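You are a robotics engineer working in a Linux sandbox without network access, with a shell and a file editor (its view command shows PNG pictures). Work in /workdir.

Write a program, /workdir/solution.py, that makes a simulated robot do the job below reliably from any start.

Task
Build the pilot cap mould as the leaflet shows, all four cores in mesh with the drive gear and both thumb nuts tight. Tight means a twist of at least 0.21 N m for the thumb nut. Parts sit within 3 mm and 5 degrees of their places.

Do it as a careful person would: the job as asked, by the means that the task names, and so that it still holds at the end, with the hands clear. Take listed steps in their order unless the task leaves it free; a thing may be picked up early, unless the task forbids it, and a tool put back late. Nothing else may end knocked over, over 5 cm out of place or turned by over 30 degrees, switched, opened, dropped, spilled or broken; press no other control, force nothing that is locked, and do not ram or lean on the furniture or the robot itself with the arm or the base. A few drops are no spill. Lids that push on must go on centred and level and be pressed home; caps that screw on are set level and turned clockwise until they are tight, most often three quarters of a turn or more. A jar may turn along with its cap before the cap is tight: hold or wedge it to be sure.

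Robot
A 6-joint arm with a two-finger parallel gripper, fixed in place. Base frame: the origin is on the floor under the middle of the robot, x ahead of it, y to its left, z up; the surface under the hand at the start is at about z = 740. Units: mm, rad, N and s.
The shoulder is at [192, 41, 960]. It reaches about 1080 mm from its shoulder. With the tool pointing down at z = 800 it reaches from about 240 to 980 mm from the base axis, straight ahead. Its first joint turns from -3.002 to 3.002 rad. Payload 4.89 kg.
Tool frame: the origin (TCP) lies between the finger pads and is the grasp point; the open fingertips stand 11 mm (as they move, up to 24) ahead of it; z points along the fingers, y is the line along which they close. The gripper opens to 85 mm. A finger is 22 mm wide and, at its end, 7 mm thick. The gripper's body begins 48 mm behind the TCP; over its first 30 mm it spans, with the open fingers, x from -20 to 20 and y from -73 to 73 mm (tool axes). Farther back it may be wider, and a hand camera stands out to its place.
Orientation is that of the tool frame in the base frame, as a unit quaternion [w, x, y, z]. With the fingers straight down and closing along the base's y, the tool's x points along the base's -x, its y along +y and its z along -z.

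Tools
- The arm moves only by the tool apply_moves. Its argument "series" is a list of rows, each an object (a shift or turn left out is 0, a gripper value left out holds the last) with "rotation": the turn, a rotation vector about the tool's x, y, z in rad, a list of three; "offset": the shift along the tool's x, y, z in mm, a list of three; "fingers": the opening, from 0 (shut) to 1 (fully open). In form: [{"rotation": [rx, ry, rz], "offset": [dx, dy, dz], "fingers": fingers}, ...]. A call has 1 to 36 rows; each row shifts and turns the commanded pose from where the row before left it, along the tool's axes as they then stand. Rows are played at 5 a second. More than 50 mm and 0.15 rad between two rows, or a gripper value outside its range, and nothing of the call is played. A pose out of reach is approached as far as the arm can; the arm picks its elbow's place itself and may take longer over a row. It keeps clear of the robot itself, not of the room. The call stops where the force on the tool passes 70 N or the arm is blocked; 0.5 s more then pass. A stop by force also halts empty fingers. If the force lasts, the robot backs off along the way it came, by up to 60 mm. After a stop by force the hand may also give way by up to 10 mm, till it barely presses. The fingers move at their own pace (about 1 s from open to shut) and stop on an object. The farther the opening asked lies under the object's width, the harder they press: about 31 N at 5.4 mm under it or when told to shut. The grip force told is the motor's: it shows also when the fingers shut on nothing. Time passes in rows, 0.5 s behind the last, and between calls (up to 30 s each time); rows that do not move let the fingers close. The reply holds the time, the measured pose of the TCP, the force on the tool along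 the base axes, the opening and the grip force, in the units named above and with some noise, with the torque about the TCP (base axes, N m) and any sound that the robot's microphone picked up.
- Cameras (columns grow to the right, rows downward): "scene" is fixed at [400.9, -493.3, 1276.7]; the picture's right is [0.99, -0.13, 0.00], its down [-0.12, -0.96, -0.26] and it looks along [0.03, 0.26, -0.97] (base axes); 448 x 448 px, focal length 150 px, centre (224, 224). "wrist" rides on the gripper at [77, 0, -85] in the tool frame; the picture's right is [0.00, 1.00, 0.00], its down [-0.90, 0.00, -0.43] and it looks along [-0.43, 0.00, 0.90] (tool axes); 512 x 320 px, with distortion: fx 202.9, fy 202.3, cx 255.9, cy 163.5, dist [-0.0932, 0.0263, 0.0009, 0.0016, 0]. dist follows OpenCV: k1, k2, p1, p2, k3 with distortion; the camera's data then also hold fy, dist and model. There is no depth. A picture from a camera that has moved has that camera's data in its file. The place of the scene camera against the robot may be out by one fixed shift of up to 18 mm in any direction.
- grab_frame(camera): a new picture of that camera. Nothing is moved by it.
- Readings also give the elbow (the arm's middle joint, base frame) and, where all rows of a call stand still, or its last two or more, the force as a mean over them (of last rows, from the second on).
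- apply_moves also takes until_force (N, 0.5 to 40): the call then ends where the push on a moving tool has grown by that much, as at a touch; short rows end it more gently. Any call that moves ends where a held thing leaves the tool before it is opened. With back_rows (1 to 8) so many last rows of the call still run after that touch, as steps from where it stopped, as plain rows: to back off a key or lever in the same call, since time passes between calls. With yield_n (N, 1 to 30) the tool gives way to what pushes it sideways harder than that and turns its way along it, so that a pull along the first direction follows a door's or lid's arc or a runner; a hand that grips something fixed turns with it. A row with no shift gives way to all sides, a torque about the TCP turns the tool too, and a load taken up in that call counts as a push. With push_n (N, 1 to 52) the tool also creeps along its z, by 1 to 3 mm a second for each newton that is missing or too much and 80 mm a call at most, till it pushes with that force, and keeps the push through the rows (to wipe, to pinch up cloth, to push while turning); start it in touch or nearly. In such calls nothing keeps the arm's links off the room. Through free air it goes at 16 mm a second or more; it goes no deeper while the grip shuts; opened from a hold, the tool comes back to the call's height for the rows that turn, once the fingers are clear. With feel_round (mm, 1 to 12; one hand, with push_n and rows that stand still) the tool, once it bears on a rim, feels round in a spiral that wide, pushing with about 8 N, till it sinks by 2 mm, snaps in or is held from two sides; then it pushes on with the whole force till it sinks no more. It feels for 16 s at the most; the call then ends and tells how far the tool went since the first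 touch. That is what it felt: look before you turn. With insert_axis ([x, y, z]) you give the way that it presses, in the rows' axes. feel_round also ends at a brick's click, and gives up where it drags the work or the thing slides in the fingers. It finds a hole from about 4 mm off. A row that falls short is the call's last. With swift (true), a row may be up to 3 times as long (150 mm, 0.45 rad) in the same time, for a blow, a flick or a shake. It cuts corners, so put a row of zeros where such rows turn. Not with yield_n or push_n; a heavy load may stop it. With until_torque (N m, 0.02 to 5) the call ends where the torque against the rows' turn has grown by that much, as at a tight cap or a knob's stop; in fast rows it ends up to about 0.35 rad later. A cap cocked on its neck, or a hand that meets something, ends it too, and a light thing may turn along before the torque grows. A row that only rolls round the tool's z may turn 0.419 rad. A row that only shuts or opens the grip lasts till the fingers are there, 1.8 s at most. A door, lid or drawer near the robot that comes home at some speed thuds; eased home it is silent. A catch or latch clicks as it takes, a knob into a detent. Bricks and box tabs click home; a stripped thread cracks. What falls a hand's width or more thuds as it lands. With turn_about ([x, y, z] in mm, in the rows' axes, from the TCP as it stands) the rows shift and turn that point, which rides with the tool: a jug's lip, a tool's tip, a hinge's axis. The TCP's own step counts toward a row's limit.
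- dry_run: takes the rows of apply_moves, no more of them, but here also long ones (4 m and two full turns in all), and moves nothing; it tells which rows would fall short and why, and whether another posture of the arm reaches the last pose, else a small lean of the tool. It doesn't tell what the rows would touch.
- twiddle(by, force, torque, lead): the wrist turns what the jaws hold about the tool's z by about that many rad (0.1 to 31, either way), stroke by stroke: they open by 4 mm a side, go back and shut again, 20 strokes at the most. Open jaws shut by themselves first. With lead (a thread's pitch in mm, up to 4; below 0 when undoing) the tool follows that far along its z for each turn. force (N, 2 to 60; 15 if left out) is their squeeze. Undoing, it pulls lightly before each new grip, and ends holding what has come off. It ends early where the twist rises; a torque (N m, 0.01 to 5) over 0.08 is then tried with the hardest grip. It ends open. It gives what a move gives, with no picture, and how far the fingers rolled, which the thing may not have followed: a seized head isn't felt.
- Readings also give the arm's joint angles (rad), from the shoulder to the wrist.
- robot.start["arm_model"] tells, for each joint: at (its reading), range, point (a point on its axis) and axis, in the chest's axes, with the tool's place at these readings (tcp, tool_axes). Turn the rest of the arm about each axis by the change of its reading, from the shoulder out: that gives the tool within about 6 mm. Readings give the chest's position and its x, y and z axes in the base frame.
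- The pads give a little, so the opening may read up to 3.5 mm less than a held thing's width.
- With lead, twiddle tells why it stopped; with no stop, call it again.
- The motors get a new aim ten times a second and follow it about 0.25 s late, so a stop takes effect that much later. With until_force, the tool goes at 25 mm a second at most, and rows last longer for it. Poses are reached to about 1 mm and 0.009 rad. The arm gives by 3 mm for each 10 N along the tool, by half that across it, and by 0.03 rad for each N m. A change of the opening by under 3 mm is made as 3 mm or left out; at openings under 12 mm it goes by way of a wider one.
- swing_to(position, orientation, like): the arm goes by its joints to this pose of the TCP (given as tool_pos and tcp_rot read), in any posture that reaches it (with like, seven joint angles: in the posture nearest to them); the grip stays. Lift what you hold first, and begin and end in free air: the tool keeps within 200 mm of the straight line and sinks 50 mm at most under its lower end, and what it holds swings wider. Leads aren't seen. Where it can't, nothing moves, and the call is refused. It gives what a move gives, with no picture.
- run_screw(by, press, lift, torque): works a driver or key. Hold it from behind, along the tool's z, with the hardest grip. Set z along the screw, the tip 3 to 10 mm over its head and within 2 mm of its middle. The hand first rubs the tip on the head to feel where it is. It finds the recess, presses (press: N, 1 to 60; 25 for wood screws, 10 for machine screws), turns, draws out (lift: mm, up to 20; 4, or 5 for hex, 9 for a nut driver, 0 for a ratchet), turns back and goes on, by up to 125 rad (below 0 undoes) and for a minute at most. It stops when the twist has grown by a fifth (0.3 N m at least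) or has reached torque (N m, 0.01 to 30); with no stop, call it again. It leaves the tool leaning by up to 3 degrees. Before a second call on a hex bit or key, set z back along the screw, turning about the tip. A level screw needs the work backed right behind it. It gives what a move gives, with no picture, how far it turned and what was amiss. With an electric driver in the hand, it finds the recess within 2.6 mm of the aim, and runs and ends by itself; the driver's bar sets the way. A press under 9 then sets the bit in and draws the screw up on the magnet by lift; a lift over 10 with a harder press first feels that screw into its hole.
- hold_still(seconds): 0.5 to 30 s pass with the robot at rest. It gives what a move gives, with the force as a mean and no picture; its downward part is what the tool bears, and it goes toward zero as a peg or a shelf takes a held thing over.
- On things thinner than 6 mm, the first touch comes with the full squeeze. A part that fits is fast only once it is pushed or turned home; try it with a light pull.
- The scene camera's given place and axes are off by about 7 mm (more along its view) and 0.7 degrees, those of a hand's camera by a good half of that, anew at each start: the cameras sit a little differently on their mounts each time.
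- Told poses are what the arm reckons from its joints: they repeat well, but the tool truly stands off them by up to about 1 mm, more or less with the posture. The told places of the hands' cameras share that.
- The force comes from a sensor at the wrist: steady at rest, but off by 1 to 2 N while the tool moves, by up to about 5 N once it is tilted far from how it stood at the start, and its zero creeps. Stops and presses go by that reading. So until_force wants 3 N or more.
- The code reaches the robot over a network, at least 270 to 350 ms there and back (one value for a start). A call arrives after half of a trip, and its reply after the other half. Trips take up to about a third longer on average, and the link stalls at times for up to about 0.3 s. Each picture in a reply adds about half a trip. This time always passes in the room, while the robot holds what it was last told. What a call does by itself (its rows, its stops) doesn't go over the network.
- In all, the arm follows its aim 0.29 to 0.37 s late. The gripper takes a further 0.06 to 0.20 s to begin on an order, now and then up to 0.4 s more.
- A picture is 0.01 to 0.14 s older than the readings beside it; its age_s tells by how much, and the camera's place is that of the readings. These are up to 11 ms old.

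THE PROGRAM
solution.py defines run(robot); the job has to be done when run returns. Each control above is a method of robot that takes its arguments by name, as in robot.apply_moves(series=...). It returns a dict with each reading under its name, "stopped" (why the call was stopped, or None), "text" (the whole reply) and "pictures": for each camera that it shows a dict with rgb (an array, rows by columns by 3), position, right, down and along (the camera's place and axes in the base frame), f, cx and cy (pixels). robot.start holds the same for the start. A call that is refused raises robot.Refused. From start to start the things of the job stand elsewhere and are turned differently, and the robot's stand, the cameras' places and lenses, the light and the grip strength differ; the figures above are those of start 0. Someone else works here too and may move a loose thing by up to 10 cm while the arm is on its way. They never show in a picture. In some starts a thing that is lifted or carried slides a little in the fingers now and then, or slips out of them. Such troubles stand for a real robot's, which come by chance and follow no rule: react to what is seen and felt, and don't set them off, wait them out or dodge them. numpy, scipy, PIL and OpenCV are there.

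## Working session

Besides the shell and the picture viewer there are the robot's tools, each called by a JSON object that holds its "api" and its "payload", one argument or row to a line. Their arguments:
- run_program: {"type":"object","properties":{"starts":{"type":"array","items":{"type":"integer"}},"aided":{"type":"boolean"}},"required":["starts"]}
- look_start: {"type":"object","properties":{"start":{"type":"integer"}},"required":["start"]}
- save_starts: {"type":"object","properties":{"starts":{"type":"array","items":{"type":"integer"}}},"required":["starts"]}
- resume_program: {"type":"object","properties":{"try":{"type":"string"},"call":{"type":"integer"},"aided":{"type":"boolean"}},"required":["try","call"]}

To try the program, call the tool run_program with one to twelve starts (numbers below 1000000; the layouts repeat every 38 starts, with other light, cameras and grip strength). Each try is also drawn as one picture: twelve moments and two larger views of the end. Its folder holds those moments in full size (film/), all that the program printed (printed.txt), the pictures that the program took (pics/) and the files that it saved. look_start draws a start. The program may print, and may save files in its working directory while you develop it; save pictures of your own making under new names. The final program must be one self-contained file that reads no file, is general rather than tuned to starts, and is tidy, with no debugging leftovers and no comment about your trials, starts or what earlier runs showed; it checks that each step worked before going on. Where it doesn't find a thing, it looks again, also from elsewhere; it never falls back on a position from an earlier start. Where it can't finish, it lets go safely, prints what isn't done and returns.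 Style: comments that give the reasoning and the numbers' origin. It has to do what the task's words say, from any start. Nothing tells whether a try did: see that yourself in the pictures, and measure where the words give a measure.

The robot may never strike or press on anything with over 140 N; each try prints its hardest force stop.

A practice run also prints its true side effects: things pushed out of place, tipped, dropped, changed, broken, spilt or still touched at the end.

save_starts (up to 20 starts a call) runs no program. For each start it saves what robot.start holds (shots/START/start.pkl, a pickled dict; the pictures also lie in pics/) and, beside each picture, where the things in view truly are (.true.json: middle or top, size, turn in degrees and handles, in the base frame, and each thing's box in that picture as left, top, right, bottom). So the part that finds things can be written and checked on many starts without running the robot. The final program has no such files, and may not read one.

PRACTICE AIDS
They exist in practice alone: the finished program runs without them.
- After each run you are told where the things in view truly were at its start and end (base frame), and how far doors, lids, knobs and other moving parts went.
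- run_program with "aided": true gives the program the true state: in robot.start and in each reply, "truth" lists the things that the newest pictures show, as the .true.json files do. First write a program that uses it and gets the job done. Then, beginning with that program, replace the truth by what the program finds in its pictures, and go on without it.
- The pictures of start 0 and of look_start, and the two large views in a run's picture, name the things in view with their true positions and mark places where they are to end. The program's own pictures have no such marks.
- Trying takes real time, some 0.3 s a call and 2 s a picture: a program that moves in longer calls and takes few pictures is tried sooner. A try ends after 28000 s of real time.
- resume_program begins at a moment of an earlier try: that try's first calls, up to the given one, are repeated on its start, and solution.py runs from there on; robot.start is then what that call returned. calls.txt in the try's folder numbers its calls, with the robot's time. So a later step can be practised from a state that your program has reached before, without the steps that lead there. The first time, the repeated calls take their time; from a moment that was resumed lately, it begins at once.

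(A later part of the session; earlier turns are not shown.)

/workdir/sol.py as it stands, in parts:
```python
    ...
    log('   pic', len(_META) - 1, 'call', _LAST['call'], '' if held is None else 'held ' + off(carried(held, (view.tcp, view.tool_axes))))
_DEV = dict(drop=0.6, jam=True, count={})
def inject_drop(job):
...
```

```bash
cd /workdir; cat src/d_scene.py
```

```text
# ---------------------------------------------------------------- what is on the table

PARTS = {'bush': 4, 'gear': 1, 'core': 4, 'pillar': 2, 'spacer': 2, 'plate': 1, 'nut': 2}
# The tilts at which each part can lie on a flat top, from its sizes.  A core rests on its teeth
# and its top end, a bush on its flange and its foot, the gear on its rim or on teeth and hub.
LYING = {'bush': (1.37, np.pi), 'gear': (np.pi / 2, 2.39, np.pi), 'core': (1.75, np.pi), 'pillar': (np.pi / 2,),
         'spacer': (np.pi / 2,), 'nut': (np.pi / 2, np.pi)}
LEANING = {'core': (0.45, 0.9, 2.3), 'pillar': (0.5, 1.05)}     # long parts may lean on something
SAME_BOTH_WAYS = ('pillar', 'spacer')                           # in outline, when they lie
LOOK_ALIKES = {kind: group for group in (('bush', 'gear', 'nut'), ('core', 'pillar', 'spacer')) for kind in group}
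FURNITURE = ('leaflet', 'holder', 'rest')
PRESENT = 0.22                  # least support of a thing that is really there


def biggest(mask):
    count, labels, stats, _ = cv2.connectedComponentsWithStats(np.uint8(mask))
    return labels == 1 + np.argmax(stats[1:, cv2.CC_STAT_AREA]) if count > 1 else np.zeros(mask.shape, bool)


def hull(mask):
    corners = cv2.convexHull(cv2.findNonZero(np.uint8(mask))) if mask.any() else None
    return mask if corners is None else cv2.fillConvexPoly(np.zeros(mask.shape, np.uint8), corners, 1) > 0


def footprints(kind, chart, yaws):
    """For each heading, the place where a kind's footprint covers most of a chart; best first."""
    half = int(extent(kind)[1] / CELL) + 1
    x, y = np.mgrid[-half:half + 1, -half:half + 1] * CELL
    found = []
    for yaw in yaws:
        thing = Thing(kind, np.zeros(3), rot(yaw * UP), kind != 'plate')
        stamp = thing.distance(np.dstack([x, y, np.full_like(x, 3)])) < 0
        score = cv2.filter2D(np.float32(chart), -1, np.float32(stamp), borderType=cv2.BORDER_CONSTANT)
        row, column = np.unravel_index(np.argmax(score), score.shape)
        found.append((score[row, column], replace(thing, foot=np.array([MAP_X[row], MAP_Y[column], TABLE]))))
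    return [thing for _, thing in sorted(found, key=lambda f: -f[0])]


def alike(a, b):
    """Whether two parts of a kind have much the same attitude."""
    cosine = a.axis @ b.axis
    return (abs(cosine) if a.kind in SAME_BOTH_WAYS else cosine) > 0.85


def grooves_on_top(views, pillar):
    """Whether a lying pillar is taken the right way round: its grooves show as thin dark lines."""
    along, dips = np.arange(0, 100.1, 0.5), 0
    for view in views:
        side = unit(np.cross(pillar.axis, view.eye - pillar.middle))
        ring = [8 * (np.cos(a) * np.cross(side, pillar.axis) + np.sin(a) * side) for a in np.arange(-0.6, 0.61, 0.2)]
        points = pillar.foot + along[:, None, None] * pillar.axis + ring
        level = view.sample(np.float32(view.rgb).mean(2), points).mean(1, keepdims=True)
        dip = cv2.morphologyEx(level, cv2.MORPH_BLACKHAT, np.ones((9, 1), np.uint8)) / (level + 20)
        dips = dips + dip[:, 0] * view.sample(np.float32(view.free), points).min(1)
    upper, lower = (sum(d[np.abs(along - z) < 4.5].max() for z in GROOVES) for d in (dips, dips[::-1]))
    log('   grooves', round(upper, 2), round(lower, 2))  #DEV
    return upper >= lower


def collar_shows(views, nut):
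    """Whether a flat nut is upside down, which hardly changes its outline.

    The bore then opens 6 mm above the wide golden face, so a slanted view shifts the two apart.
    The collar's own face takes a third off that shift.
    """
    x, y = np.mgrid[-22:22.1:0.5, -22:22.1:0.5]
    points, radius = at_height(nut.middle, nut.span()[1]) + np.dstack([x, y, 0 * x]), np.hypot(x, y)
    shifts, slants = 0.0, 0.0
    for view in views:
        redness = view.sample(np.float32(view.rgb), points) @ (1, 0, -0.5)
        gold = biggest(redness > 0.62 * np.median(redness[(radius > 6) & (radius < 10)]))
        whole = hull(gold)
        bore = biggest(whole & ~gold & (radius < 8))
        if bore.sum() > 40 and view.sample(np.float32(view.free), points)[radius < 16].min() > 0.5:
            slant = (nut.middle - view.eye)[:2] / (view.eye - nut.middle)[2]
            shifts += slant @ (x[bore].mean() - x[whole].mean(), y[bore].mean() - y[whole].mean())
            slants += slant @ slant
    log('   collar', round(shifts / (slants + 1e-6), 1), round(slants, 2))  #DEV
    return shifts > 1.7 * slants if slants > 0.1 else nut.tilt > 1


class Scene:
    """The things as last seen."""

    def __init__(self, mould):
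        self.mould, self.things = mould, [mould]
        self.refuted = []                               # parts that the fingers didn't find as they were seen
        self.table = np.zeros((len(MAP_X), len(MAP_Y)), bool)

    def loose(self, kind=None):
        return [t for t in self.things if not t.fixed and kind in (None, t.kind)]

    def first(self, kind):
        return next((t for t in self.things if t.kind == kind), None)

    def others(self, *left_out):
        return [t for t in self.things if t not in left_out]

    def lacking(self, kind, instead_of=None):
        """How many parts of a kind are unaccounted for; below 0, something is taken for one."""
        return PARTS[kind] - sum(t.kind == kind for t in self.others(instead_of))

    def sight(self, views, thing, margin, budget=9000):
        """What the views show round a thing, with all the other things in place."""
        return Sight(views, thing.middle, thing.reach + margin, self.others(thing), self.table, budget)

    def outline(self, views):
        """Finds the table and the large things on it anew, from views that cover it."""
        self.things = [t for t in self.things if t.fixed and t.kind not in FURNITURE]
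        shares, _ = from_above(views, [view.classes[..., :3] for view in views], map_points(TABLE))
        self.table = hull(biggest(cv2.morphologyEx(np.uint8(shares[..., 0] > 0.6), cv2.MORPH_OPEN, disc(15))))
        self.find_large(views)

    def update(self, views, centre, radius):
        """Takes in close views of a spot.  False if a large thing is no longer where it was."""
        near = [t for t in self.things if (not t.fixed or t.kind in FURNITURE) and t.distance(centre) < radius]
        for thing in sorted(near, key=lambda t: -t.reach):
            large = thing.reach > 60
            sight = self.sight(views, thing, 15, 16000 if large else 12000)
            if sight.area(thing) < (2500 if large else 100):
                continue                                # too little of it shows to judge
            fitted = self.refit(sight, thing)
            log('   refit', thing.kind, fitted.middle.round(1), 'tilt', np.degrees(fitted.tilt).round(1), 'by', (fitted.middle - thing.middle).round(1), 'sup', round(sight.support(fitted), 2), 'area', round(sight.area(fitted)), off(fitted))  #DEV
            support = sight.support(fitted)
            if support > (0.45 if large else PRESENT) and (large or self.has_room(fitted, thing)):
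                thing.foot, thing.axes = fitted.foot, fitted.axes
            elif large and thing.kind != 'rest':
                return False
            elif abs(support) > 0.05 or apart(thing.middle, centre) < 15:   # else only a mirroring flank shows
                self.things.remove(thing)
        if self.first('rest') is None:
            self.find_large(views, ('rest',))
        known = list(self.things)
        self.find_parts(views, self.table & (np.linalg.norm(map_points(centre[2]) - centre, axis=2) < radius))
        for thing in self.loose():
            if thing.kind != 'plate' and (thing not in known or apart(thing.middle, centre) < 15):
                self.reconsider(views, thing)
        return True

    def refit(self, sight, thing):
        """A known thing's pose from new views.  A plain pose is kept unless a free one is clearly better."""
        if thing.kind == 'plate':
            return sight.float(sight.float(thing, 4, 0.04), 1.5, 0.015)
        if thing.fixed:
            return sight.slide(thing, 4, 0.03)
        tilt = min((0.0, *LYING[thing.kind]), key=lambda t: abs(t - thing.tilt))
        plain = thing.tilted(tilt)
        if thing.tilt > 0.01:
            plain = plain.resting(self.floor_under(thing.middle))
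        plain = sight.slide(plain, 3, 0.08 if 0 < tilt < 3 else None)
        if tilt == 0 and any(apart(hole, plain.foot) < 6 for hole in self.holder_holes()):
            return plain
        free = sight.float(thing if abs(tilt - thing.tilt) > 0.05 else plain)
        differs = free.axis @ plain.axis < np.cos(0.08) or abs(free.middle[2] - plain.middle[2]) > 4.5
        propped = min(other.distance(free.point(part_skin(free.kind))).min() for other in self.others(thing)) < 5
        log('   free', thing.kind, np.degrees(free.tilt).round(1), (free.middle - plain.middle).round(1), round((sight.gain(free) - sight.gain(plain)) / (sight.area(plain) + 1), 3), propped)  #DEV
        return free if differs and propped and sight.gain(free) > sight.gain(plain) + 0.05 * sight.area(plain) else plain

    def on_mould(self, thing):
        return thing.middle[2] > TABLE + 20 and self.mould.distance(at_height(thing.middle, TABLE + 20)) < 0

    def holder_holes(self):
        holder = self.first('holder')
        return [] if holder is None else [holder.point((x, y, 6)) for x, y, _ in HOLDER_HOLES]

    def find_large(self, views, kinds=('leaflet', 'holder', 'plate', 'rest')):
        """The leaflet, the holder, the plate and its rest, each from its colour seen from above."""
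        half_turn = np.arange(0, np.pi, 0.1)
        for kind, height, yaws in (('leaflet', 3, np.arange(-0.8, 0.81, 0.1)), ('holder', 25, half_turn),
                                   ('plate', 22, half_turn), ('plate', 95, half_turn),     # it may have fallen on the mould
                                   ('rest', 16, half_turn)):
            if kind not in kinds or self.first(kind) is not None:
                continue
            points = map_points(TABLE + height)
            shares, _ = from_above(views, [view.classes[..., :3] for view in views], points)
            green, warm, blue = np.moveaxis(shares, 2, 0)
            chart = {'leaflet': 0.8 - 3 * green - 2 * np.maximum(warm, blue), 'plate': blue - green,
                     'holder': warm - green, 'rest': warm - 0.3 * green}[kind]
            taken = np.any([t.distance(points) < 3 for t in self.things], axis=0)
            guesses = footprints(kind, np.where(self.table & ~taken, chart, 0), yaws)
            thing, plate = guesses[0], self.first('plate')
            if kind == 'plate':
                thing = thing.resting(TABLE + height - 9)
            elif kind == 'rest' and plate is not None:  # it may be nearly hidden under the plate
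                guesses.append(replace(thing, foot=at_height(plate.foot, TABLE),
                                       axes=turn_onto(plate.axis, UP) @ plate.axes))
                sight = Sight(views, plate.middle, 330, self.things, self.table, 25000)
                guesses = sorted(guesses, key=sight.gain)[-4:]
                thing = max((sight.slide(guess, 8, 0.08, 0.2) for guess in guesses), key=sight.gain)
            for step, margin in ((12, 60), (3, 15)):
                sight = self.sight(views, thing, margin, 16000)
                thing = (sight.float(thing, step, step / 120, 0.1) if kind == 'plate'
                         else sight.slide(thing, step, step / 120, 0.1))
            log('large', kind, thing.foot.round(), round(sight.support(thing), 2))  #DEV
            if sight.support(thing) > (0.45 if kind == 'plate' else PRESENT):
                self.things.append(thing)

    def floor_under(self, point):
        """Height of the table, or of the flat thing on it, under a point."""
        heights = np.arange(TABLE + 90, TABLE, -1.0)
        column = np.c_[np.tile(point[:2], (len(heights), 1)), heights]
        inside = np.any([t.distance(column) <= 0.01 for t in self.things if t.fixed or t.kind == 'plate'], axis=0)
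        return heights[np.argmax(inside)] if inside.any() else TABLE

    def surprises(self, views, region):
        """Points where the views agree that there is something that no known thing accounts for."""
        if not region.any():
            return []
        rows, columns = np.nonzero(region)
        window = np.s_[rows.min():rows.max() + 1, columns.min():columns.max() + 1]
        images = []                                     # per pixel: its oddness, and the height of what is known there
        for view in views:
            sight = Sight([view], view.eye + view.axes[2], 2, self.things, self.table, 42000)
            images.append(np.zeros(sight.chosen[0].shape + (2,), np.float32))
            images[-1][sight.chosen[0]] = np.c_[ramp(sight.value, 0.75, 0.35), sight.eye[2] + sight.ray[2] * sight.depth]
        found = []
        for z in TABLE + np.array([12, 30, 48, 80, 106]):      # flanges, teeth, and the tops of cores and pillars
            layers = (cv2.resize(np.dstack([image[..., 0], np.ones_like(image[..., 0])]) * (image[..., 1:] < z),
                                 views[0].rgb.shape[1::-1], interpolation=cv2.INTER_NEAREST) for image in images)
            points = map_points(z)[window]
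            shares, _ = from_above(views, layers, points)
            shares = cv2.filter2D(np.float32(shares), -1, np.float32(disc(9) / disc(9).sum()))
            chart = shares[..., 0] / (shares[..., 1] + 0.1) * region[window]
            peaks = (chart > 0.3) & (chart == cv2.dilate(chart, disc(15)))
            found += zip(chart[peaks], points[peaks])
        return [point for _, point in sorted(found, key=lambda f: -f[0])]

    def poses(self, sight, point, kinds, lying):
        """Parts of those kinds fitted to what shows at a point: upright, and in each way they can lie."""
        floor = self.floor_under(point)
        upright = [Thing(kind, at_height(point, floor)) for kind in kinds if kind != 'pillar' or lying]
        upright += [Thing(kind, hole) for hole in self.holder_holes() if apart(hole, point) < 25
                    for kind in kinds if kind in ('pillar', 'core')]
        fits = [sight.slide(thing, 6, fine=0.1) for thing in upright]
        for kind in kinds if lying else ():
            for tilt in LYING[kind] + LEANING.get(kind, ()):
                guesses = [Thing(kind, np.zeros(3), rot(yaw * UP) @ rot((0, tilt, 0)))
                           for yaw in (np.arange(12) * np.pi / 6 if tilt < 3 else [0])]
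                guesses = [t.moved(at_height(point - t.middle + shift * t.axis, 0)).resting(floor)
                           for t in guesses for shift in ((-25, 0, 25) if t.reach > 35 and tilt < 3 else (0,))]
                for guess in sorted(guesses, key=sight.merit)[-2 if guesses[0].reach > 35 else -1:]:
                    fits.append(sight.slide(guess, 6, 0.2 if tilt < 3 else None, 0.1))
                if tilt in LYING[kind] and tilt < 3 and kind not in SAME_BOTH_WAYS:
                    fits.append(sight.slide(fits[-1].moved(turn=np.pi * UP), 4, 0.2, 0.1))
            if kind in LEANING:
                fits.append(sight.float(max((t for t in fits if t.kind == kind and t.tilt > 0.01), key=sight.merit), 4, 0.15, 0.1))
        return fits

    def credit(self, sight, thing, instead_of=None, upright=0.08):
        """A part's merit in the views, less what speaks against it beforehand.

        The doubts are shares of its pixels.  Close up, the true pose leads the next by 0.1 to 0.4.
        """
        if not self.has_room(thing, instead_of):
            return -np.inf
        refuted = sum(t.kind == thing.kind and alike(t, thing) and norm(t.middle - thing.middle) < 12 for t in self.refuted)
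        doubt = upright * (thing.tilt > 0.01) + 0.08 * (self.lacking(thing.kind, instead_of) <= 0) + 0.1 * refuted
        return sight.merit(thing) - doubt * sight.area(thing)

    def explain(self, views, point, plain_only):
        """The part that best accounts for what the views show at a point, if any does."""
        near = sorted((v for v in views if v.shows(point)), key=lambda v: norm(v.eye - point))[:5]
        if not near or min(t.distance(point) for t in self.things) < 2:
            return None
        if np.mean(Sight(near, point, 7, self.things, self.table).value < 0.55) < 0.25:
            return None                                 # a part found meanwhile accounts for it
        middle = at_height(point, (self.floor_under(point) + point[2]) / 2 + 15)
        sight = Sight(near, middle, 85, self.things, self.table, 7000)
        best = max(self.poses(sight, point, LYING, not plain_only), key=lambda t: self.credit(sight, t))
        if best.tilt > 0.01:
            best = self.refit(sight, best)
        surplus = self.lacking(best.kind) <= 0
        log('plain' if plain_only else 'explain', point.round(), best.kind, best.foot.round(), round(best.tilt, 2), 'sup', round(sight.support(best), 2), round(sight.merit(best) / (sight.gain(best) + 1e-6), 2), round(sight.area(best)), round(self.leftover(sight, best), 2), 'surplus' * surplus)  #DEV
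        if not self.has_room(best) or sight.support(best) < (0.45 if surplus else 0.3 if plain_only else PRESENT):
            return None
        crowded = best.kind in ('core', 'spacer') and self.leftover(sight, best) > 0.3
        return None if plain_only and (surplus or crowded or sight.merit(best) < 0.6 * sight.gain(best)) else best

    def reconsider(self, views, thing):
        """Lets a part's look-alikes, in all their poses, compete with it."""
        sight = self.sight(views, thing, 35)
        rivals = [t for t in self.poses(sight, thing.middle, LOOK_ALIKES[thing.kind], True)
                  if t.kind != thing.kind or not alike(t, thing)]
        best = max([thing] + rivals, key=lambda t: self.credit(sight, t, thing, 0.02))
        log('   reconsider', thing.kind, round(thing.tilt, 2), thing.middle.round(), [(t.kind, round(t.tilt, 2), round(self.credit(sight, t, thing, 0.02) / (sight.area(thing) + 1), 2)) for t in sorted([thing] + rivals, key=lambda t: -self.credit(sight, t, thing, 0.02))[:2]], 'CHANGED' * (best is not thing))  #DEV
        if best is not thing and sight.support(best) > PRESENT:
            thing.kind, thing.foot, thing.axes = best.kind, best.foot, best.axes
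            fitted = self.refit(self.sight(views, thing, 15, 12000), thing)
            thing.foot, thing.axes = fitted.foot, fitted.axes
        if (thing.kind == 'pillar' and thing.tilt > 0.3 and not grooves_on_top(views, thing)
                or thing.kind == 'nut' and np.sin(thing.tilt) < 0.2 and collar_shows(views, thing) != (thing.tilt > 1)):
            flipped = thing.moved(turn=np.pi * thing.axes[:, 0])
            thing.foot, thing.axes = flipped.foot, flipped.axes

    def has_room(self, thing, instead_of=None):
        """Whether a part could be there at all.  Its foot may stand in a hole."""
        spine = thing.spine()[2 if thing.tilt < 0.2 else 0:]
        return all(other.distance(spine).min() > (1 if other.fixed else 4) for other in self.others(thing, instead_of))

    @staticmethod
    def leftover(sight, thing):
        """How much stays unaccounted for close round a thing, as a share of its own pixels."""
        value, _, shown = sight.paint(thing, mirror=1.0)
        offset = np.float32(thing.middle)[:, None] - sight.eye
        close = (offset ** 2).sum(0) - (offset * sight.ray).sum(0) ** 2 < (thing.reach + 12) ** 2
        return float(np.sum(close & (value < 0.4)) / (np.sum(shown) + 1))

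    def find_parts(self, views, region):
        """Adds the parts that the views show in a region: the plain ones first, then the puzzles."""
        points = self.surprises(views, region)
        for plain_only in (True, False):
            for point in points:
                thing = self.explain(views, point, plain_only)
                if thing is not None:
                    self.things.append(thing)

    def free_spots(self, reach, near):
        """Places on the table that may have room for a part and the hand; roomy and handy ones first."""
        inner = cv2.erode(np.uint8(self.table), disc(max(reach, 90))) > 0
        points = map_points(TABLE + 10)[::8, ::8][inner[::8, ::8]]
        radius = np.hypot(points[:, 0] - SHOULDER[0], points[:, 1])
        room = np.min([t.distance(points) for t in self.things], axis=0)
        cost = (np.linalg.norm(points - near, axis=1) + 12 * np.maximum(reach + 90 - room, 0)
                + 5 * np.maximum(np.abs(radius - 560) - 110, 0))
        return [at_height(points[i], TABLE) for i in np.argsort(cost)
                if room[i] > min(reach + 25, 70) and 330 < radius[i] < 880]
```

```bash
cd /workdir; cat src/e_arm.py; cat build.py; cat surv.sh; cat tr2.py; cat brief.py
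```

```text
# ---------------------------------------------------------------- the arm
# A pose is a pair: the TCP's place and the tool's axes (as columns).

# The links, from robot.start["arm_model"]: the first axis stands at x = 60, the shoulder at z = 960.
SHOULDER = np.array([60.0, 0.0, 960.0])
UPPER_ARM, FOREARM, WRIST_ASIDE, WRIST_LINK, HAND_LENGTH = 425.0, 392.0, 133.5, 100.0, 242.0
CAMERA = np.array([77.0, 0.0, -85.0])       # in tool axes, as the task gives it
TRAVEL = TABLE + 128                        # 20 mm over the tallest parts, the pillars
GIVE = 0.3                                  # mm a newton along the tool, as the task gives it
FINGERS_DOWN = np.diag([-1.0, 1.0, -1.0])
ALL_ROUND = np.arange(36) * np.pi / 18


def attitude(yaw, lean=(0.0, 0.0)):
    """Tool axes: fingers down and turned by yaw, then swung so that they point toward lean (x, y)."""
    return rot((lean[1], -lean[0], 0)) @ rot(yaw * UP) @ FINGERS_DOWN


def yaw_and_lean(axes):
    flat = np.hypot(*axes[:2, 2])
    lean = axes[:2, 2] * (np.arctan2(flat, -axes[2, 2]) / flat if flat > 1e-9 else 1)
    upright = rot((-lean[1], lean[0], 0)) @ axes @ FINGERS_DOWN
    return np.arctan2(upright[1, 0], upright[0, 0]), lean


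def polar(point):
    """Distance and direction from the arm's first axis."""
    return apart(point, SHOULDER), np.arctan2(point[1], point[0] - SHOULDER[0])


def arm_heading(pose):
    """The first joint's angle."""
    radius, direction = polar(pose[0] - HAND_LENGTH * pose[1][:, 2])
    return direction - np.arcsin(WRIST_ASIDE / max(radius, WRIST_ASIDE))


def arm_joints(pose):
    """Middles of the wrist's three joints and the elbow, or None if the pose isn't well in reach."""
    (x, _, z), wrist = pose[1].T, pose[0] - HAND_LENGTH * pose[1][:, 2]
    ahead, left = heading(arm_heading(pose)), heading(arm_heading(pose) + np.pi / 2)
    link = np.array([-z[2] * left[1], z[2] * left[0], z[0] * left[1] - z[1] * left[0]])
    if polar(wrist)[0] < 220 or norm(link) < 0.45:
        return None
    link = unit(link)
    middle = wrist - WRIST_LINK * link
    out, up = (middle - SHOULDER) @ ahead, middle[2] - SHOULDER[2]
    cosine = (out ** 2 + up ** 2 - UPPER_ARM ** 2 - FOREARM ** 2) / (2 * UPPER_ARM * FOREARM)
    # The elbow stays bent by 0.22 to 2.6 rad, and the last joint within 2.95 rad of its middle.
    if not np.cos(2.6) < cosine < np.cos(0.22) or -link @ x < np.cos(2.95):
        return None
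    rise = np.arctan2(up, out) + np.arctan2(FOREARM * np.sqrt(1 - cosine ** 2), UPPER_ARM + FOREARM * cosine)
    return wrist, middle, middle - WRIST_ASIDE * left, SHOULDER + UPPER_ARM * (np.cos(rise) * ahead + np.sin(rise) * UP)


def between(start, goal, step=45.0):
    """Poses from one to another, a row apart.  The wrist never rolls through its end stop."""
    rolls = [arm_heading(pose) + wrap(yaw_and_lean(pose[1])[0] - arm_heading(pose)) for pose in (start, goal)]
    leans = [yaw_and_lean(pose[1])[1] for pose in (start, goal)]
    (r0, a0), (r1, a1) = polar(start[0]), polar(goal[0])
    length = norm(np.array([r1 - r0, (a1 - a0) * max(r0, r1), goal[0][2] - start[0][2]]))
    turn = abs(rolls[1] - rolls[0]) + norm(leans[1] - leans[0])
    count = int(max(1, np.ceil(length / step), np.ceil(turn / 0.14)))
    poses = []
    for t in np.arange(1, count + 1) / count:           # on an arc round the robot, which keeps clear of it
        place = SHOULDER + (r0 + t * (r1 - r0)) * heading(a0 + t * (a1 - a0))
        poses.append((at_height(place, start[0][2] + t * (goal[0][2] - start[0][2])),
                      attitude(rolls[0] + t * (rolls[1] - rolls[0]), leans[0] + t * (leans[1] - leans[0]))))
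    return poses


def through(start, *goals, step=45.0):
    return [pose for a, b in zip((start, *goals), goals) for pose in between(a, b, step)]


def shifted(pose, shift):
    return pose[0] + shift, pose[1]


def carried(held, pose):
    """A thing given in tool axes, in the base frame."""
    return replace(held, foot=pose[0] + pose[1] @ held.foot, axes=pose[1] @ held.axes)


def in_hand(thing, pose):
    return replace(thing, foot=(thing.foot - pose[0]) @ pose[1], axes=pose[1].T @ thing.axes)


def pose_for(held, thing):
    """The pose at which the held thing is where that thing is."""
    axes = thing.axes @ held.axes.T
    return thing.foot - axes @ held.foot, axes


class Dropped(Exception):
    """The part has left the fingers."""


class Arm:
    """Plays poses as rows.  Rows count from the commanded pose, so that is followed as `aim`."""

    def __init__(self, robot):
        self.robot = robot
        self.held, self.width = None, 0.0               # the part in the fingers, in tool axes, and its width there
        self.take(robot.start)

    def take(self, reply):
        self.reply, self.opening = reply, float(reply['opening'])
        w, x, y, z = reply['tcp_rot']
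        self.aim = self.pose = (np.array(reply['tool_pos'], float), Rotation.from_quat((x, y, z, w)).as_matrix())
        log('   at', reply['t'], reply['tool_pos'], np.degrees(yaw_and_lean(self.pose[1])[0]).round(1), 'F', reply.get('mean force') or reply['force'], 'Tz', reply['ft_torque'][2], 'w', self.opening, reply['grasp_force'], reply.get('stopped') or '')  #DEV
        return reply

    def play(self, poses, opening=None, still=1, **options):
        """Tells whether the last pose was reached without a stop."""
        poses = list(poses) or [self.aim]
        poses += poses[-1:] * still
        for first in range(0, len(poses), 36):
            path = [self.aim] + poses[first:first + 36]
            rows = [{'offset': ((b[0] - a[0]) @ a[1]).tolist(), 'rotation': rotvec(a[1].T @ b[1]).tolist()}
                    for a, b in zip(path, path[1:])]
            if opening is not None:
                rows[0]['fingers'] = float(np.clip(opening / 85, 0, 1))
            stopped = self.take(self.robot.apply_moves(series=rows, **options))['stopped']
            if stopped and "row's line" in stopped:     # a touch leaves the commanded pose on the path
                self.aim = min(through(*path, step=0.2), key=lambda pose: norm(pose[0] - self.pose[0]))
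            elif 'push_n' in options:                   # the commanded pose lies lower by what the arm gives
                self.aim = shifted(self.pose, -GIVE * options['push_n'] * UP * (not stopped))
            elif not stopped:
                self.aim = self.trimmed(path[-1])
            if self.held is not None and (self.opening < self.width - 7 or 'left the tool' in (stopped or '')):
                raise Dropped
            if stopped or norm(self.pose[0] - path[-1][0]) > 6 and 'push_n' not in options:
                return False
        return True

    def trimmed(self, aim):
        """The commanded pose, drawn toward the reading so that errors of reckoning fade.

        The joints move in steps that are worth up to 0.9 mm and 0.008 rad at the tool.  A miss
        within that says little; one beyond it is real, unless the hand is leaning on something.
        """
        if norm(self.reply['force']) > (8 if self.held is not None and self.held.kind == 'plate' else 5):   # it weighs 6 N
            return aim
        miss, turn = self.pose[0] - aim[0] - 0.35 * UP, rotvec(self.pose[1] @ aim[1].T)
        return aim[0] + miss - 0.88 * np.clip(miss, -0.9, 0.9), rot(turn - 0.88 * np.clip(turn, -0.008, 0.008)) @ aim[1]

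    def move(self, *goals, step=45.0, **options):
        return self.play(through(self.aim, *goals, step=step), **options)

    def shift(self, offset, **options):
        return self.move(shifted(self.aim, offset), **options)

    def fingers(self, opening):
        self.play([], opening=opening, still=2)

    @property
    def load(self):
        """The held thing in the base frame."""
        return carried(self.held, self.pose)


# ---------------------------------------------------------------- keeping clear

def skin(solids, spacing):
    """Points on the surfaces of solids."""
    points = []
    for solid in solids:
        low, high = solid.bounds()
        ticks = [np.linspace(a, b, int(np.ceil((b - a) / spacing)) + 1) for a, b in zip(low, high)]
        if isinstance(solid, Block):
            lattice = np.stack(np.meshgrid(*ticks), -1).reshape(-1, 3)
            points += list(lattice[solid.distance(lattice) > -0.01])
        elif solid.high > solid.low:
            points += [(solid.x, solid.y, z) + solid.radius * heading(a) for z in ticks[2] for a in np.arange(12) * np.pi / 6]
    return np.array(points)


@lru_cache(None)
def part_skin(kind):
    return skin(SHAPES[kind], 14)


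@lru_cache(None)
def hand_balls(opening):
    """The hand as balls in tool axes: points on the fingers, large balls for the body and the camera."""
    blocks = gripper_blocks(opening)
    points = np.vstack([skin(blocks[1:5], 7.5), skin(blocks[:1] + blocks[5:], 15)])
    bulk = [(0, 0, z, 44) for z in (-105, -135, -165, -195)] + [(74, 0, -97, 28), (45, 0, -110, 28)]
    return np.vstack([np.c_[points, np.zeros(len(points))], bulk])


def gaps(poses, opening, things, held=None):
    """The least distance of arm, hand and load from the table (first) and from each solid near by.

    None if a pose is out of reach.
    """
    local, balls = hand_balls(round(opening)), []
    if held is not None:
        points = held.point(part_skin(held.kind))
        local = np.vstack([local, np.c_[points, np.zeros(len(points))]])
    for pose in poses:
        joints = arm_joints(pose)
        if joints is None:
            return None
        a, b, c, elbow = joints
        links = np.array([a, b, (b + c) / 2, c, 0.75 * c + 0.25 * elbow, (c + elbow) / 2])
        balls += [np.c_[pose[0] + local[:, :3] @ pose[1].T, local[:, 3]], np.c_[links, np.full(len(links), 66)]]
    balls = np.vstack(balls)
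    found = [(balls[:, 2] - balls[:, 3]).min() - TABLE]
    for thing in things:
        near = balls[((balls[:, :3] - thing.middle) ** 2).sum(1) < (balls[:, 3] + thing.reach + 30) ** 2]
        if len(near):
            points = (near[:, :3] - thing.foot) @ thing.axes
            found += [(s.distance(points) - near[:, 3]).min() for s in SHAPES[thing.kind] if s.low != s.high]
    return np.array(found)


def clearance(poses, opening, things, held=None):
    found = gaps(poses, opening, things, held)
    return -np.inf if found is None else found.min()


def crowding(found, wanted=7.0):
    """A cost for gaps smaller than wanted; the table's height is known well, so it may be near."""
    if found is None or found[0] < 1.5 or found.min() < 0.3:
        return np.inf
    return float(np.sum(np.maximum(wanted - found[1:], 0) ** 2))


def lowest(pose, opening, held=None):
    """How far the hand or its load hangs under the TCP."""
    balls = hand_balls(round(opening))
    drop = (balls[:, 3] - balls[:, :3] @ pose[1][2]).max()
    return drop if held is None else max(drop, pose[0][2] - carried(held, pose).span()[0])


def way_up(pose, opening, held=None, straight=45.0):
    """Two poses that lead from a low pose to travelling height: straight up, then inward if need be."""
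    top = max(TRAVEL + lowest(pose, opening, held), pose[0][2])
    low = shifted(pose, UP * min(straight, top - pose[0][2]))
    for inward in (0, 25, 50, 90):
        high = (at_height(pose[0], top) - inward * heading(polar(pose[0])[1]), pose[1])
        if all(arm_joints(p) is not None for p in (pose, low, high)):
            return low, high
    return None


def route(start, goal, opening, things, held=None):
    """Poses between two at travelling height; it swerves toward the robot where it has to."""
    best, most = None, -np.inf
    for inward, rise in ((0, 0), (0, 25), (60, 0), (130, 25), (220, 50), (300, 60)):
        vias = [(p - min(inward, max(polar(p)[0] - 450, 0)) * heading(polar(p)[1]) + rise * UP, axes)
                for p, axes in (start, goal)] if inward or rise else []
        poses = through(start, *vias, goal)
        room = min(clearance(poses[:-1] or poses, opening, things, held), 15) - inward / 100 - rise / 100
        if room > most:
            best, most = poses, room
        if room >= 15 - inward / 100 - rise / 100:
            break
    return best if most > 0 else None


def viewpoints(target, start, things, count):
    """Poses from which the camera sees a point from near by, each from another side."""
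    outward, options = heading(polar(target)[1]), []
    for lean in (0.0, 0.3, 0.6):
        for yaw in polar(target)[1] + np.array([0, 0.7, -0.7, 1.4, -1.4, 2.2, -2.2, 2.7]):
            axes = attitude(yaw, lean * outward[:2])
            hang = lowest((target, axes), 85)
            # Rays through the free middle of the picture: the lens looks 0.44 rad toward the fingers.
            for pitch in (0.5, 0.25, 0.0):
                for side in (0.0, 0.35, -0.35):
                    ray = axes @ unit(np.array([-np.sin(pitch), side, np.cos(pitch)]))
                    for height in (0, 50):
                        eye_z = TRAVEL + height + hang + (axes @ CAMERA)[2]
                        distance = (eye_z - target[2]) / max(-ray[2], 0.1)
                        pose = (target - distance * ray - axes @ CAMERA, axes)
                        if ray[2] < -0.62 and arm_joints(pose) is not None:
                            options.append((distance + 60 * abs(side) + 40 * lean, pose, ray))
    chosen, rays = [], []
    while options and len(chosen) < count:
        def cost(option):
            turn = norm(rotvec((chosen[-1] if chosen else start)[1].T @ option[1][1]))
            alike = max([np.cos(2 * np.arccos(min(option[2] @ ray, 1))) for ray in rays], default=0)
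            return option[0] + 15 * turn + 400 * max(alike - 0.3, 0)

        options.sort(key=cost)
        while options:
            _, pose, ray = options.pop(0)
            line = target - np.arange(45, 200, 8)[:, None] * ray
            hidden = any(t.distance(line).min() < 4 for t in things if t.distance(target) > 0)
            if not hidden and clearance([pose], 85, things) > 15:
                chosen.append(pose)
                rays.append(ray)
                break
    return chosen


# Where each part can be held: a stretch of its axis, its width there, and how far down the
# fingertips go when they come along the axis.  At that depth they clear the mould.  A second
# grip serves only to get a part out of a corner or to turn it over.
GRIPS = {'bush': [(20, 28, 30, 21), (0, 20, 22, None)], 'gear': [(12, 26, 24, 14.5), (0, 12, 54, None)],
         'core': [(37, 76, 24.4, 54), (0, 24, 13, None)], 'pillar': [(40, 100, 16, 76)], 'spacer': [(0, 38, 24, 20)],
         'plate': [(9, 37, 22, 14)], 'nut': [(6, 16, 28, 3.5)]}
MOST_LEAN = 1.0                 # beyond this the wrist comes down on the table


@dataclass
class Grasp:
    pose: tuple
    width: float
    opening: float
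    way: tuple          # the poses of way_up
    cost: float


def swung_holds(kind, low, high, width, swing):
    """Holds on one stretch of a part with the fingers swung away from its axis."""
    part, axes = Thing(kind, np.zeros(3)), FINGERS_DOWN @ rot((0, swing, 0))
    balls, line, tilts = hand_balls(round(width + 1)), np.arange(low + 0.5, high), (0.0, *LYING.get(kind, ()))
    rests = [part.moved(turn=(0, -tilt * np.sign(swing), 0)).resting() for tilt in tilts]
    groups = {}
    for height in np.arange(low - 9, high + 10, 1.5):   # a point of the axis on the pads' middle line,
        for past in (0.0, 1.5, 3.0, 6.0, 9.0, 12.0):    # and how far the tips go past it
            x, z = (line - height) * np.sin(swing), past + (line - height) * np.cos(swing)
            touch = np.sum((np.abs(x) < 10.5) & (z > 0.5) & (z < 36))
            tcp = UP * height - (tips_ahead(width) - past) * axes[:, 2]
            hand = tcp + balls[:, :3] @ axes.T
            if touch >= 5 and part.distance(hand).min() > 0.3:
                free = tuple(t for t, rest in zip(tilts, rests) if (rest.point(hand)[:, 2] - balls[:, 3]).min() > TABLE + 2)
                cost = (2 * (18 - min(touch, 18)) + 12 * max(min(high - low - 2, 10) - touch, 0)
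                        + 0.3 * abs(height - (low + high) / 2) + abs(past - 9))
                groups.setdefault(free, []).append((cost, height, past, tcp))
    groups.pop((), None)
    for free, options in groups.items():                # the best, and the best that keep back, high or low
        picks = [min(options, key=lambda o: o[0] + a * o[1] + b * o[2]) for a, b in ((0, 0), (0, 4), (-1.5, 0), (1.5, 0))]
        for cost, _, _, tcp in {option[1:3]: option for option in picks}.values():
            yield cost, free[0], tcp, axes


@lru_cache(None)
def holds(kind):
    """Ways to have the pads on a part, in the part's axes: (cost, tilt, width, TCP, tool axes).

    The fingers always close square to the axis.  They may be swung away from it, to reach far or
    to turn a part over.  The tilt is the least at which the part can then be set on the table.
    """
    found = []
    for low, high, width, depth in GRIPS[kind]:
        if depth is not None:
            found += [(extra, 0.0, width, UP * (tips_ahead(width) + depth + extra), FINGERS_DOWN)
                      for extra in (0, 8) if depth + extra < high - 6]
        for swing in (0.2, 0.35, 0.5, 0.65, 0.8, 0.9, 1.0) * (depth is not None) + (1.3, 1.5, 1.75, 2.0, 2.15, 2.35, 2.6):
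            for side in (1, -1):
                found += [(cost + 40 + 60 * swing + 100 * (depth is None), tilt, width, tcp, axes)
                          for cost, tilt, tcp, axes in swung_holds(kind, low, high, width, side * swing)]
    return found


def plan_grasp(part, start, others):
    """The best grasp that is in reach and clear of the other things, or None."""
    options, best, points = [], None, part.point(part_skin(part.kind))
    for cover in others:
        rising = [cover.distance(points + rise * UP).min() for rise in (0, 8, 16, 24, 36, 50)]
        if not cover.fixed and min(rising) < min(rising[0], 0) - 2:
            return None                                 # it would lift that thing with it
    for spin in ALL_ROUND:
        frame = turn_onto(UP, part.axis) @ rot(spin * UP)
        for cost, tilt, width, tcp, axes in holds(part.kind):
            axes = frame @ axes
            lean = np.arccos(np.clip(-axes[2, 2], -1, 1))
            if lean < MOST_LEAN:                        # upright pads and little turning are preferred
                cost += 30 * max(lean - 0.7, 0) + 40 * abs(axes[2, 1]) + 3 - np.trace(start[1].T @ axes)
                cost += 250 * (tilt > 0) + 250 * (tilt > max(part.tilt - 0.3, 0))       # each costs another grasp
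                options.append((cost, width, (part.foot + frame @ tcp, axes)))
    near = [t for t in others if t.distance(part.middle) < 420]
    for cost, width, pose in sorted(options, key=lambda option: option[0]):
        if best is not None and cost >= best.cost:
            break
        if crowding(gaps([pose], width + 1, near)) == np.inf:
            continue
        way = way_up(pose, width, in_hand(part, pose))
        if way is None:
            continue
        path = [pose] + through(pose, *way, step=22)
        for spare in (22, 13, 7):
            total = cost + (22 - spare) + crowding(gaps(path, width + spare, near))
            if total < (np.inf if best is None else best.cost) and clearance(path, width + spare, [part]) > 1:
                best = Grasp(pose, width, width + spare, way, total)
    return best


def plan_release(held, width, place, things, spins):
    """The turn about its axis at which the held part is best put in a place: (pose, way up) or None."""
    best, least = None, np.inf
    for spin in spins:
        pose = pose_for(held, place.moved(turn=spin * UP))
        way = way_up(pose, width, held, straight=70)
        if way is None or pose[1][2, 2] > 0.1:
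            continue
        found = gaps([pose] + through(pose, *way, step=22), width + 9, things)
        roll = abs(wrap(yaw_and_lean(pose[1])[0] - arm_heading(pose)))
        cost = crowding(None if found is None else found + 1.5, 9.0) + 2 * roll
        if cost < least:
            best, least = (pose, way), cost
    return best


def plan_put_down(held, width, scene, near):
    """Ways to set the held part on the table, as (pose, way up, the part's tilt); upright ones first."""
    hanging = carried(held, (np.zeros(3), FINGERS_DOWN))
    spots = scene.free_spots(hanging.reach, (near + scene.mould.foot) / 2)
    for tilt in (0.0, *LYING.get(held.kind, ())):
        turned = hanging.tilted(tilt)
        for spot in spots[:100:4]:
            # A lying part is laid with its top toward the robot: the hand then leans outward to take it.
            facing = polar(spot)[1] + np.pi - np.arctan2(turned.axis[1], turned.axis[0])
            spins = facing + np.arange(-3, 4) * 0.2 if 0 < tilt < 3 else ALL_ROUND
            plan = plan_release(held, width, turned.moved(spot - turned.middle).resting(), scene.things, spins)
            if plan is not None and gaps(plan[:1], width + 9, scene.things, held)[1:].min(initial=9) > 4:
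                yield *plan, tilt
import glob,sys,re
dev = len(sys.argv)>1 and sys.argv[1]=='dev'
s=''.join(open(f).read() for f in sorted(glob.glob('/workdir/src/[a-y]_*.py')))
if dev: s+=open('/workdir/src/z_dev.py').read()
else: s=''.join(l for l in s.splitlines(True) if not l.rstrip().endswith('#DEV'))
open('/workdir/'+(sys.argv[2] if len(sys.argv)>2 else 'solution.py'),'w').write(s)
(python3 t2.py 1 2 9 13 14 17 > /tmp/a.txt &  python3 t2.py 19 21 23 29 31 37 > /tmp/b.txt; wait); cat /tmp/a.txt /tmp/b.txt | grep -v "^explain\|^large\|^plain" | sed 's/off [a-z]* \[[^]]*\] t0\/0//g; s/'"''"', //g; s/off plate[^t]*t[0-9/]*//'; cat /tmp/a.txt /tmp/b.txt | grep "^large" | awk '{print $2,$NF}' | sort | awk '{a[$1]=a[$1]" "$2} END{for(k in a)print k,a[k]}'
cat /tmp/a.txt /tmp/b.txt | grep "^explain" | sed 's/\[[^]]*\]//g' | awk '{print $2,$5}' | sort -k1,1 -k2,2n| awk '{a[$1]=a[$1]" "$2} END{for(k in a)print k,substr(a[k],1,200)}'
# replays Scene.update at the looks of a run where the target truly isn't upright (or all: ALL=1); target removed first
from off import *
import tr1,os
VERBOSE[0]=False
for run in sys.argv[1:]:
    R=Run(run); seen=set(); n=0
    for kind,p,pics,why in tr1.looks(run):
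        if kind=='plate': continue
        T=[t for t in R.truth(pics[-1],kind) if apart(t['centre'],p)<(20 if why=='inspect' else 120) and (t['tilt']>3 or os.environ.get('ALL') and kind in os.environ['ALL'])]
        for t in T:
            c=np.array(t['centre']); key=(kind,why,tuple(np.round(c/8)))
            if key in seen or (kind in SAME_BOTH_WAYS and t['tilt']>170): continue
            seen.add(key); V=[R.view(i) for i in pics]; sc=R.scene(pics[0]); sc.things=[x for x in sc.things if x.fixed or norm(x.middle-c)>14]; before=list(sc.things)
            sc.update(V,p if why=='inspect' else at_height(p,sc.floor_under(p)+20),130 if why=='inspect' else 200); n+=1
            L=[x for x in sc.loose() if norm(x.middle-c)<25]
            extra=[(x.kind,x.middle.round()) for x in sc.loose() if x not in before and not any(KIND[u['name']]==x.kind and norm(x.middle-u['centre'])<15 for i in pics for u in R.truth(i))]
            x=min(L,key=lambda x:norm(x.middle-c)) if L else None
            dt=0 if x is None else min(abs(np.degrees(x.tilt)-t['tilt']),abs(180-np.degrees(x.tilt)-t['tilt']) if kind=='spacer' else 999)
            if x is None or x.kind!=kind or norm(x.middle-c)>3.6 or dt>8 or extra:
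                print(run[4:],why[0],pics[0],kind,c,t['tilt'],'->',x and (x.kind,(x.middle-c).round(1),round(np.degrees(x.tilt))),extra or '',flush=True)
    print(run,n,flush=True)
import sys,re
# one compact line of events per run
for run in sys.argv[1:]:
    out=[]
    for l in open(f'/workdir/runs/{run}/log.txt'):
        w=l.split()
        if l.startswith('pick'): out.append('P'+w[1][:2]+('' if w[w.index('swing')+1]=='0.0' else '/'+w[w.index('swing')+1][:-2]))
        elif l.startswith('inspect'): out.append('i')
        elif l.startswith('seated'): out.append('✓' if w[2]=='True' else '✗')
        elif l.startswith('put down'): out.append('put')
        elif l.startswith('   pushed'): out.append('~')
        elif l.startswith('   lowered') and '(0, 0)' not in l: out.append('k')
        elif l.startswith('   missed'): out.append('MISS')
        elif l.startswith('   blocked'): out.append('BLOCK')
        elif 'CHANGED' in l: out.append('CH')
        elif l.startswith('   no route'): out.append('NOROUTE')
        elif l.startswith('   NOTE'): out.append('NOTE')
        elif l.startswith(('DROPPED','search','make room','Traceback','SLID','EVENT')): out.append(('inj' if w[-1]=='dev' else w[0])+(':'+w[1] if len(w)>1 else ''))
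        elif l.startswith('cpu'): out.append(l.strip())
    print(run,' '.join(out).replace('i P','P').replace(' ✓','✓').replace(' ~','~').replace(' NOTE','').replace('015_start',''))
```

```bash
cd /workdir; sed -i 's/_DEV = dict(drop=0.6, jam=True/_DEV = dict(drop=0.0, jam=False/' src/z_dev.py; python3 build.py dev; python3 build.py dev sol.py; cat off.py; cat tr1.py; time bash surv.sh
```

```text
import subprocess,pickle,numpy as np,time,sys
subprocess.run('python3 /workdir/build.py dev sol.py',shell=True)
from sol import *
import sol
SURV=(1,2,9,13,14,17,19,21,23,29,31,37)
KIND={'bronze bush':'bush','geared core':'core','drive gear':'gear','guide pillar':'pillar','black spacer':'spacer','stripper plate':'plate','thumb nut':'nut','core holder':'holder','plate rest':'rest','leaflet':'leaflet'}
def load(run):
    S=pickle.load(open(f'/workdir/runs/{run}/shots.pkl','rb')); T={}
    for s in S:
        for t in s['truth'] or []: T[(t['name'],tuple(t['centre']))]=t
    return [View(s['pic'],s['p'],s['R'],s['opening']) for s in S],list(T.values()),S
def prep(i):
    V,T,S=load(f'007_start{i}'); tab=table_colour(V)
    for v in V: v.develop(np.zeros(6),tab)
    G=[g for g in map(spot_mould,V) if g is not None]; m=min(G,key=lambda a:sum(apart(a.foot,b.foot) for b in G))
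    err,m,n=calibrate(V,m)
    for v in V: v.develop(err,tab)
    return V,T,m,err,n,G
def outline(v,things,im,col=(255,0,0),k=1):
    for t in things:
        for s in SHAPES[t.kind]:
            lo,hi=s.bounds()
            if isinstance(s,Rod):
                a=np.linspace(0,2*np.pi,25); L=[np.c_[s.x+s.radius*np.cos(a),s.y+s.radius*np.sin(a),np.full(25,z)] for z in {s.low,s.high}]
            else:
                tl,th=(lo[0],hi[0]) if s.ridge is None else (s.ridge,s.ridge)
                B=np.array([[lo[0],lo[1],lo[2]],[hi[0],lo[1],lo[2]],[hi[0],hi[1],lo[2]],[lo[0],hi[1],lo[2]]]);U=np.array([[tl,lo[1],hi[2]],[th,lo[1],hi[2]],[th,hi[1],hi[2]],[tl,hi[1],hi[2]]])
                L=[np.linspace(a,b,12) for j in range(4) for a,b in((B[j],B[j-1]),(U[j],U[j-1]),(B[j],U[j]))]
            for P in L:
                uv=v.project(t.point(P)); uv=uv[(np.abs(uv-(256,160))<(330,260)).all(1)]
                if len(uv)>1: cv2.polylines(im,[np.int32(((uv+.5)*k-.5)*16)],False,col,1,cv2.LINE_AA,4)
    return im
def show(v,things,k=2,cls=False,gamma=0.8):
    im=(255*(v.rgb/255.)**gamma).astype(np.uint8) if not cls else (v.classes@np.array([[0,150,0],[255,150,0],[0,0,255],[0,0,0],[255,255,255]])).clip(0,255).astype(np.uint8)
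    im=im.copy(); im[~v.free]=im[~v.free]//2+np.uint8([60,0,60])
    return outline(v,things,cv2.resize(im,None,fx=k,fy=k,interpolation=cv2.INTER_CUBIC),k=k)
def grid(P,cols,out='/workdir/v/a.png'):
    P=list(P)
    while len(P)%cols: P.append(P[0]*0)
    cv2.imwrite(out,np.vstack([np.hstack(P[cols*r:cols*r+cols]) for r in range(len(P)//cols)])[...,::-1])
import json,glob,os
class Run:
    def __init__(s,name):
        s.name=name; d=pickle.load(open(f'/workdir/runs/{name}/meta.pkl','rb')); s.meta=d['meta']
        s.table=np.unpackbits(d['table'])[:len(MAP_X)*len(MAP_Y)].reshape(len(MAP_X),len(MAP_Y))>0
        s.error,s.green=s.meta[-1]['error'],s.meta[-1]['green']
    def view(s,i):
        m=s.meta[i]; f=sorted(glob.glob(f'/workdir/runs/{s.name}/pics/*_wrist.json'),key=lambda n:int(os.path.basename(n).split('_')[0]))[i+1][:-5]
        p=json.load(open(f+'.json')); p['rgb']=cv2.imread(f+'.png')[...,::-1].copy()
        return View(p,m['tcp'],m['axes'],m['opening']).develop(s.error,s.green)
    def things(s,i): return [Thing(*t) for t in s.meta[i]['things']]
    def held(s,i):
        m=s.meta[i]; return None if m['held'] is None else carried(Thing(*m['held']),(m['tcp'],m['axes']))
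    def truth(s,i,kind=None): return [t for t in s.meta[i]['truth'] or [] if kind in (None,KIND.get(t['name']))]
    def scene(s,i):
        T=s.things(i); sc=Scene(T[0]); sc.things=T; sc.table=s.table; return sc
def crop(v,things,centre,half=45,k=5,cls=False,gamma=0.8):
    im=show(v,things,k,cls,gamma); im=cv2.copyMakeBorder(im,*[half*k]*4,cv2.BORDER_CONSTANT)
    u,w=np.int32(np.clip(v.project(np.array(centre,float)),0,(511,319))*k); return im[w:w+2*half*k,u:u+2*half*k].copy()
# merit table of rival poses at every inspection of a run
from off import *
import re
sol.VERBOSE[0]=False
LY={'bush':(0,1.37,np.pi),'gear':(0,np.pi/2,2.39,np.pi),'nut':(0,0.88,np.pi/2,np.pi),'core':(0,1.75,np.pi),'pillar':(0,np.pi/2),'spacer':(0,np.pi/2)}
def looks(run):
    out=[];cur=None
    for l in open(f'/workdir/runs/{run}/log.txt'):
        if l.startswith(('inspect','DROPPED')):
            cur=(l.split()[1],np.array([float(x) for x in re.search(r'\[(.*?)\]',l).group(1).split()]),[],l.split()[0]); out.append(cur)
        elif l.startswith('   pic') and cur is not None: cur[2].append(int(l.split()[1]))
        elif not l.startswith(('   at','   route','   no route','   NOTE')) and cur is not None and cur[2]: cur=None
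    return [o for o in out if 0<len(o[2])<=3]
def table(R,pics,t):
    V=[R.view(i) for i in pics]; sc=R.scene(pics[0]); c=np.array(t['centre']); k=KIND[t['name']]
    sc.things=[x for x in sc.things if x.fixed or norm(x.middle-c)>14]
    kinds=('bush','gear','nut') if k in('bush','gear','nut') else ('core','pillar','spacer')
    s=Sight(V,c,extent(k)[1]+30,sc.things,sc.table,9000); res=[]
    for kind in kinds:
        for tilt in LY[kind]:
            G=[Thing(kind,np.zeros(3),rot(y*UP)@rot((0,tilt,0))) for y in (np.arange(12)*np.pi/6 if 0<tilt<3 else [0])]
            G=[g.moved(at_height(c-g.middle,0)).resting(TABLE) for g in G]
            if tilt==0 and kind in('core','pillar'): G+=[Thing(kind,h) for h in sc.holder_holes() if apart(h,c)<20]
            f=s.slide(max(G,key=s.merit),3,0.2 if 0<tilt<3 else None,0.1); res.append((s.merit(f),kind,tilt,s.area(f),s.support(f)))
    res.sort(reverse=True); return res
if __name__=='__main__':
  for run in sys.argv[1:]:
    R=Run(run); seen=set()
    for kind,p,pics,why in looks(run):
        if kind=='plate': continue
        T=[t for t in R.truth(pics[-1],kind) if apart(t['centre'],p)<(20 if why=='inspect' else 150)]
        for t in T:
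            key=(kind,tuple(np.round(np.array(t['centre'])/8)))
            if key in seen: continue
            seen.add(key); res=table(R,pics,t)
            own=[r for r in res if r[1]==kind and abs(np.degrees(r[2])-t['tilt'])<12]
            if not own: print(run,pics,kind,t['tilt'],'no hypothesis'); continue
            o=own[0]; r=[x for x in res if x is not o][0]
            print(run,pics[0],kind,round(t['tilt']),'m/a %.2f sup %.2f'%(o[0]/o[3],o[4]),'rival',r[1],round(np.degrees(r[2])),'margin %.2f'%((o[0]-r[0])/o[3]),flush=True)
   free core 55.4 [-4.4  0.2 17. ] 0.27 True
   free pillar 54.9 [-7.5 13.2 59.3] 0.598 False
   free core 132.3 [ 1.4 13.7 37.6] 0.647 False
   free pillar 81.4 [  4.5  -1.9 -20.5] 0.477 True
   free pillar 8.6 [-0.1 -0.  18.6] 0.076 False
   free gear 136.9 [0. 0. 0.] 0.0 True
1 23.7 s ['']
   free core 126.7 [ 1.1  5.9 20.4] 0.601 False
   free gear 178.5 [ 2.8 -3.5  5.8] 0.88 False
   free core 173.7 [ 3.2  3.2 20.9] 0.368 False
   free gear 177.2 [ 4.8 -1.5  3.6] 0.815 False
2 14.4 s ['off core [ 3.1  0.7 -3. ] t0/8']
   free core 98.7 [ 0.   0.4 -0. ] 0.005 False
9 11.2 s ['off core [4.5 0.6 0.4] t100/100', '', '']
   free pillar 88.8 [0.  0.3 0.2] 0.003 True
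   free core 109.3 [ 0.6  4.1 -1.4] 0.045 True
13 21.7 s ['off nut [ 0.  -1.5 -1. ] t0/7', '']
   free core 104.8 [ 1.2  0.4 -0.1] 0.012 False
14 8.7 s ['off core [ 2.5 -1.2 -0.6] t100/101', '', '']
   free core 100.2 [-0.2 -0.3  1.4] 0.001 True
   free pillar 47.3 [-7.8 22.2 23.8] 0.461 False
   free core 132.3 [ 6.2  0.5 24.7] 0.287 True
17 21.9 s ['off core [ 2.9  0.3 -0.6] t100/101', 'MISS nut [ 648 -676  748] t0']
19 7.9 s ['']
   free core 96.6 [-0.9  0.   2.9] 0.012 True
   free pillar 61.8 [ 8.2 10.6 52.8] 0.549 False
21 17.2 s ['off core [-1.5  0.3 -3. ] t0/7', 'MISS pillar [ 605 -153  796] t0', '']
   free spacer 93.2 [ -0.5   6.1 -23.8] 0.627 True
   free pillar 59.0 [-9.1 20.6 54.8] 0.581 False
   free pillar 44.5 [ -1.5  -1.9 -26.8] -0.447 True
23 26.4 s ['']
   free core 100.7 [-0.3  0.   0.7] 0.003 True
   free core 103.1 [-0.4  0.2  0.1] 0.003 True
29 14.9 s ['off core [ 3.1 -0.6 -0.6] t100/101', '']
   free core 103.8 [-1.4  0.4  1.4] 0.009 False
   free core 43.6 [ 1.1 -2.  -8.8] 0.773 True
   free gear 179.7 [-0.8  0.4 -0.2] 0.352 False
   free pillar 3.9 [ 2.   0.7 38. ] 0.132 False
31 22.7 s ['off core [ 3.3 -1.2 -0.6] t100/101', 'off core [ 1.4 -1.8 -0.7] t44/49', 'MISS pillar [ 598 -190  796] t0', '', '']
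37 14.2 s ['']
rest  0.46 0.5 0.8 0.86 0.87 0.88 0.88 0.88 0.9 0.91 0.92 0.92
plate  0.85 0.87 0.87 0.87 0.87 0.87 0.88 0.88 0.88 0.89 0.89 0.89
leaflet  0.67 0.69 0.7 0.7 0.71 0.71 0.71 0.74 0.76 0.78 0.8 0.81
holder  0.9 0.92 0.93 0.93 0.94 0.94 0.94 0.95 0.95 0.95 0.95 0.95
core  -0.34 -0.17 -0.15 -0.11 -0.05 0.0 0.54 0.58 0.58 0.61 0.61 0.63 0.63 0.63 0.66
spacer  0.02
pillar  -0.55 -0.55 -0.51 -0.5 -0.47 -0.43 -0.42 -0.42 -0.42 -0.4 -0.4 -0.39 -0.38 -0.38 -0.37 -0.37 -0.36 -0.36 -0.35 -0.34 -0.34 -0.32 -0.31 -0.31 -0.27 -0.17 -0.16 -0.16 -0.14 -0.11 -0.09 -0.07 -0.03 -0.0
nut  -0.06 -0.03 -0.01
gear  -0.59 -0.52 -0.02 0.0
bush  -0.06 -0.05 -0.05 -0.05 -0.04 -0.03 -0.01 -0.0
real	2m4.958s
user	3m50.479s
sys	0m1.170s
```

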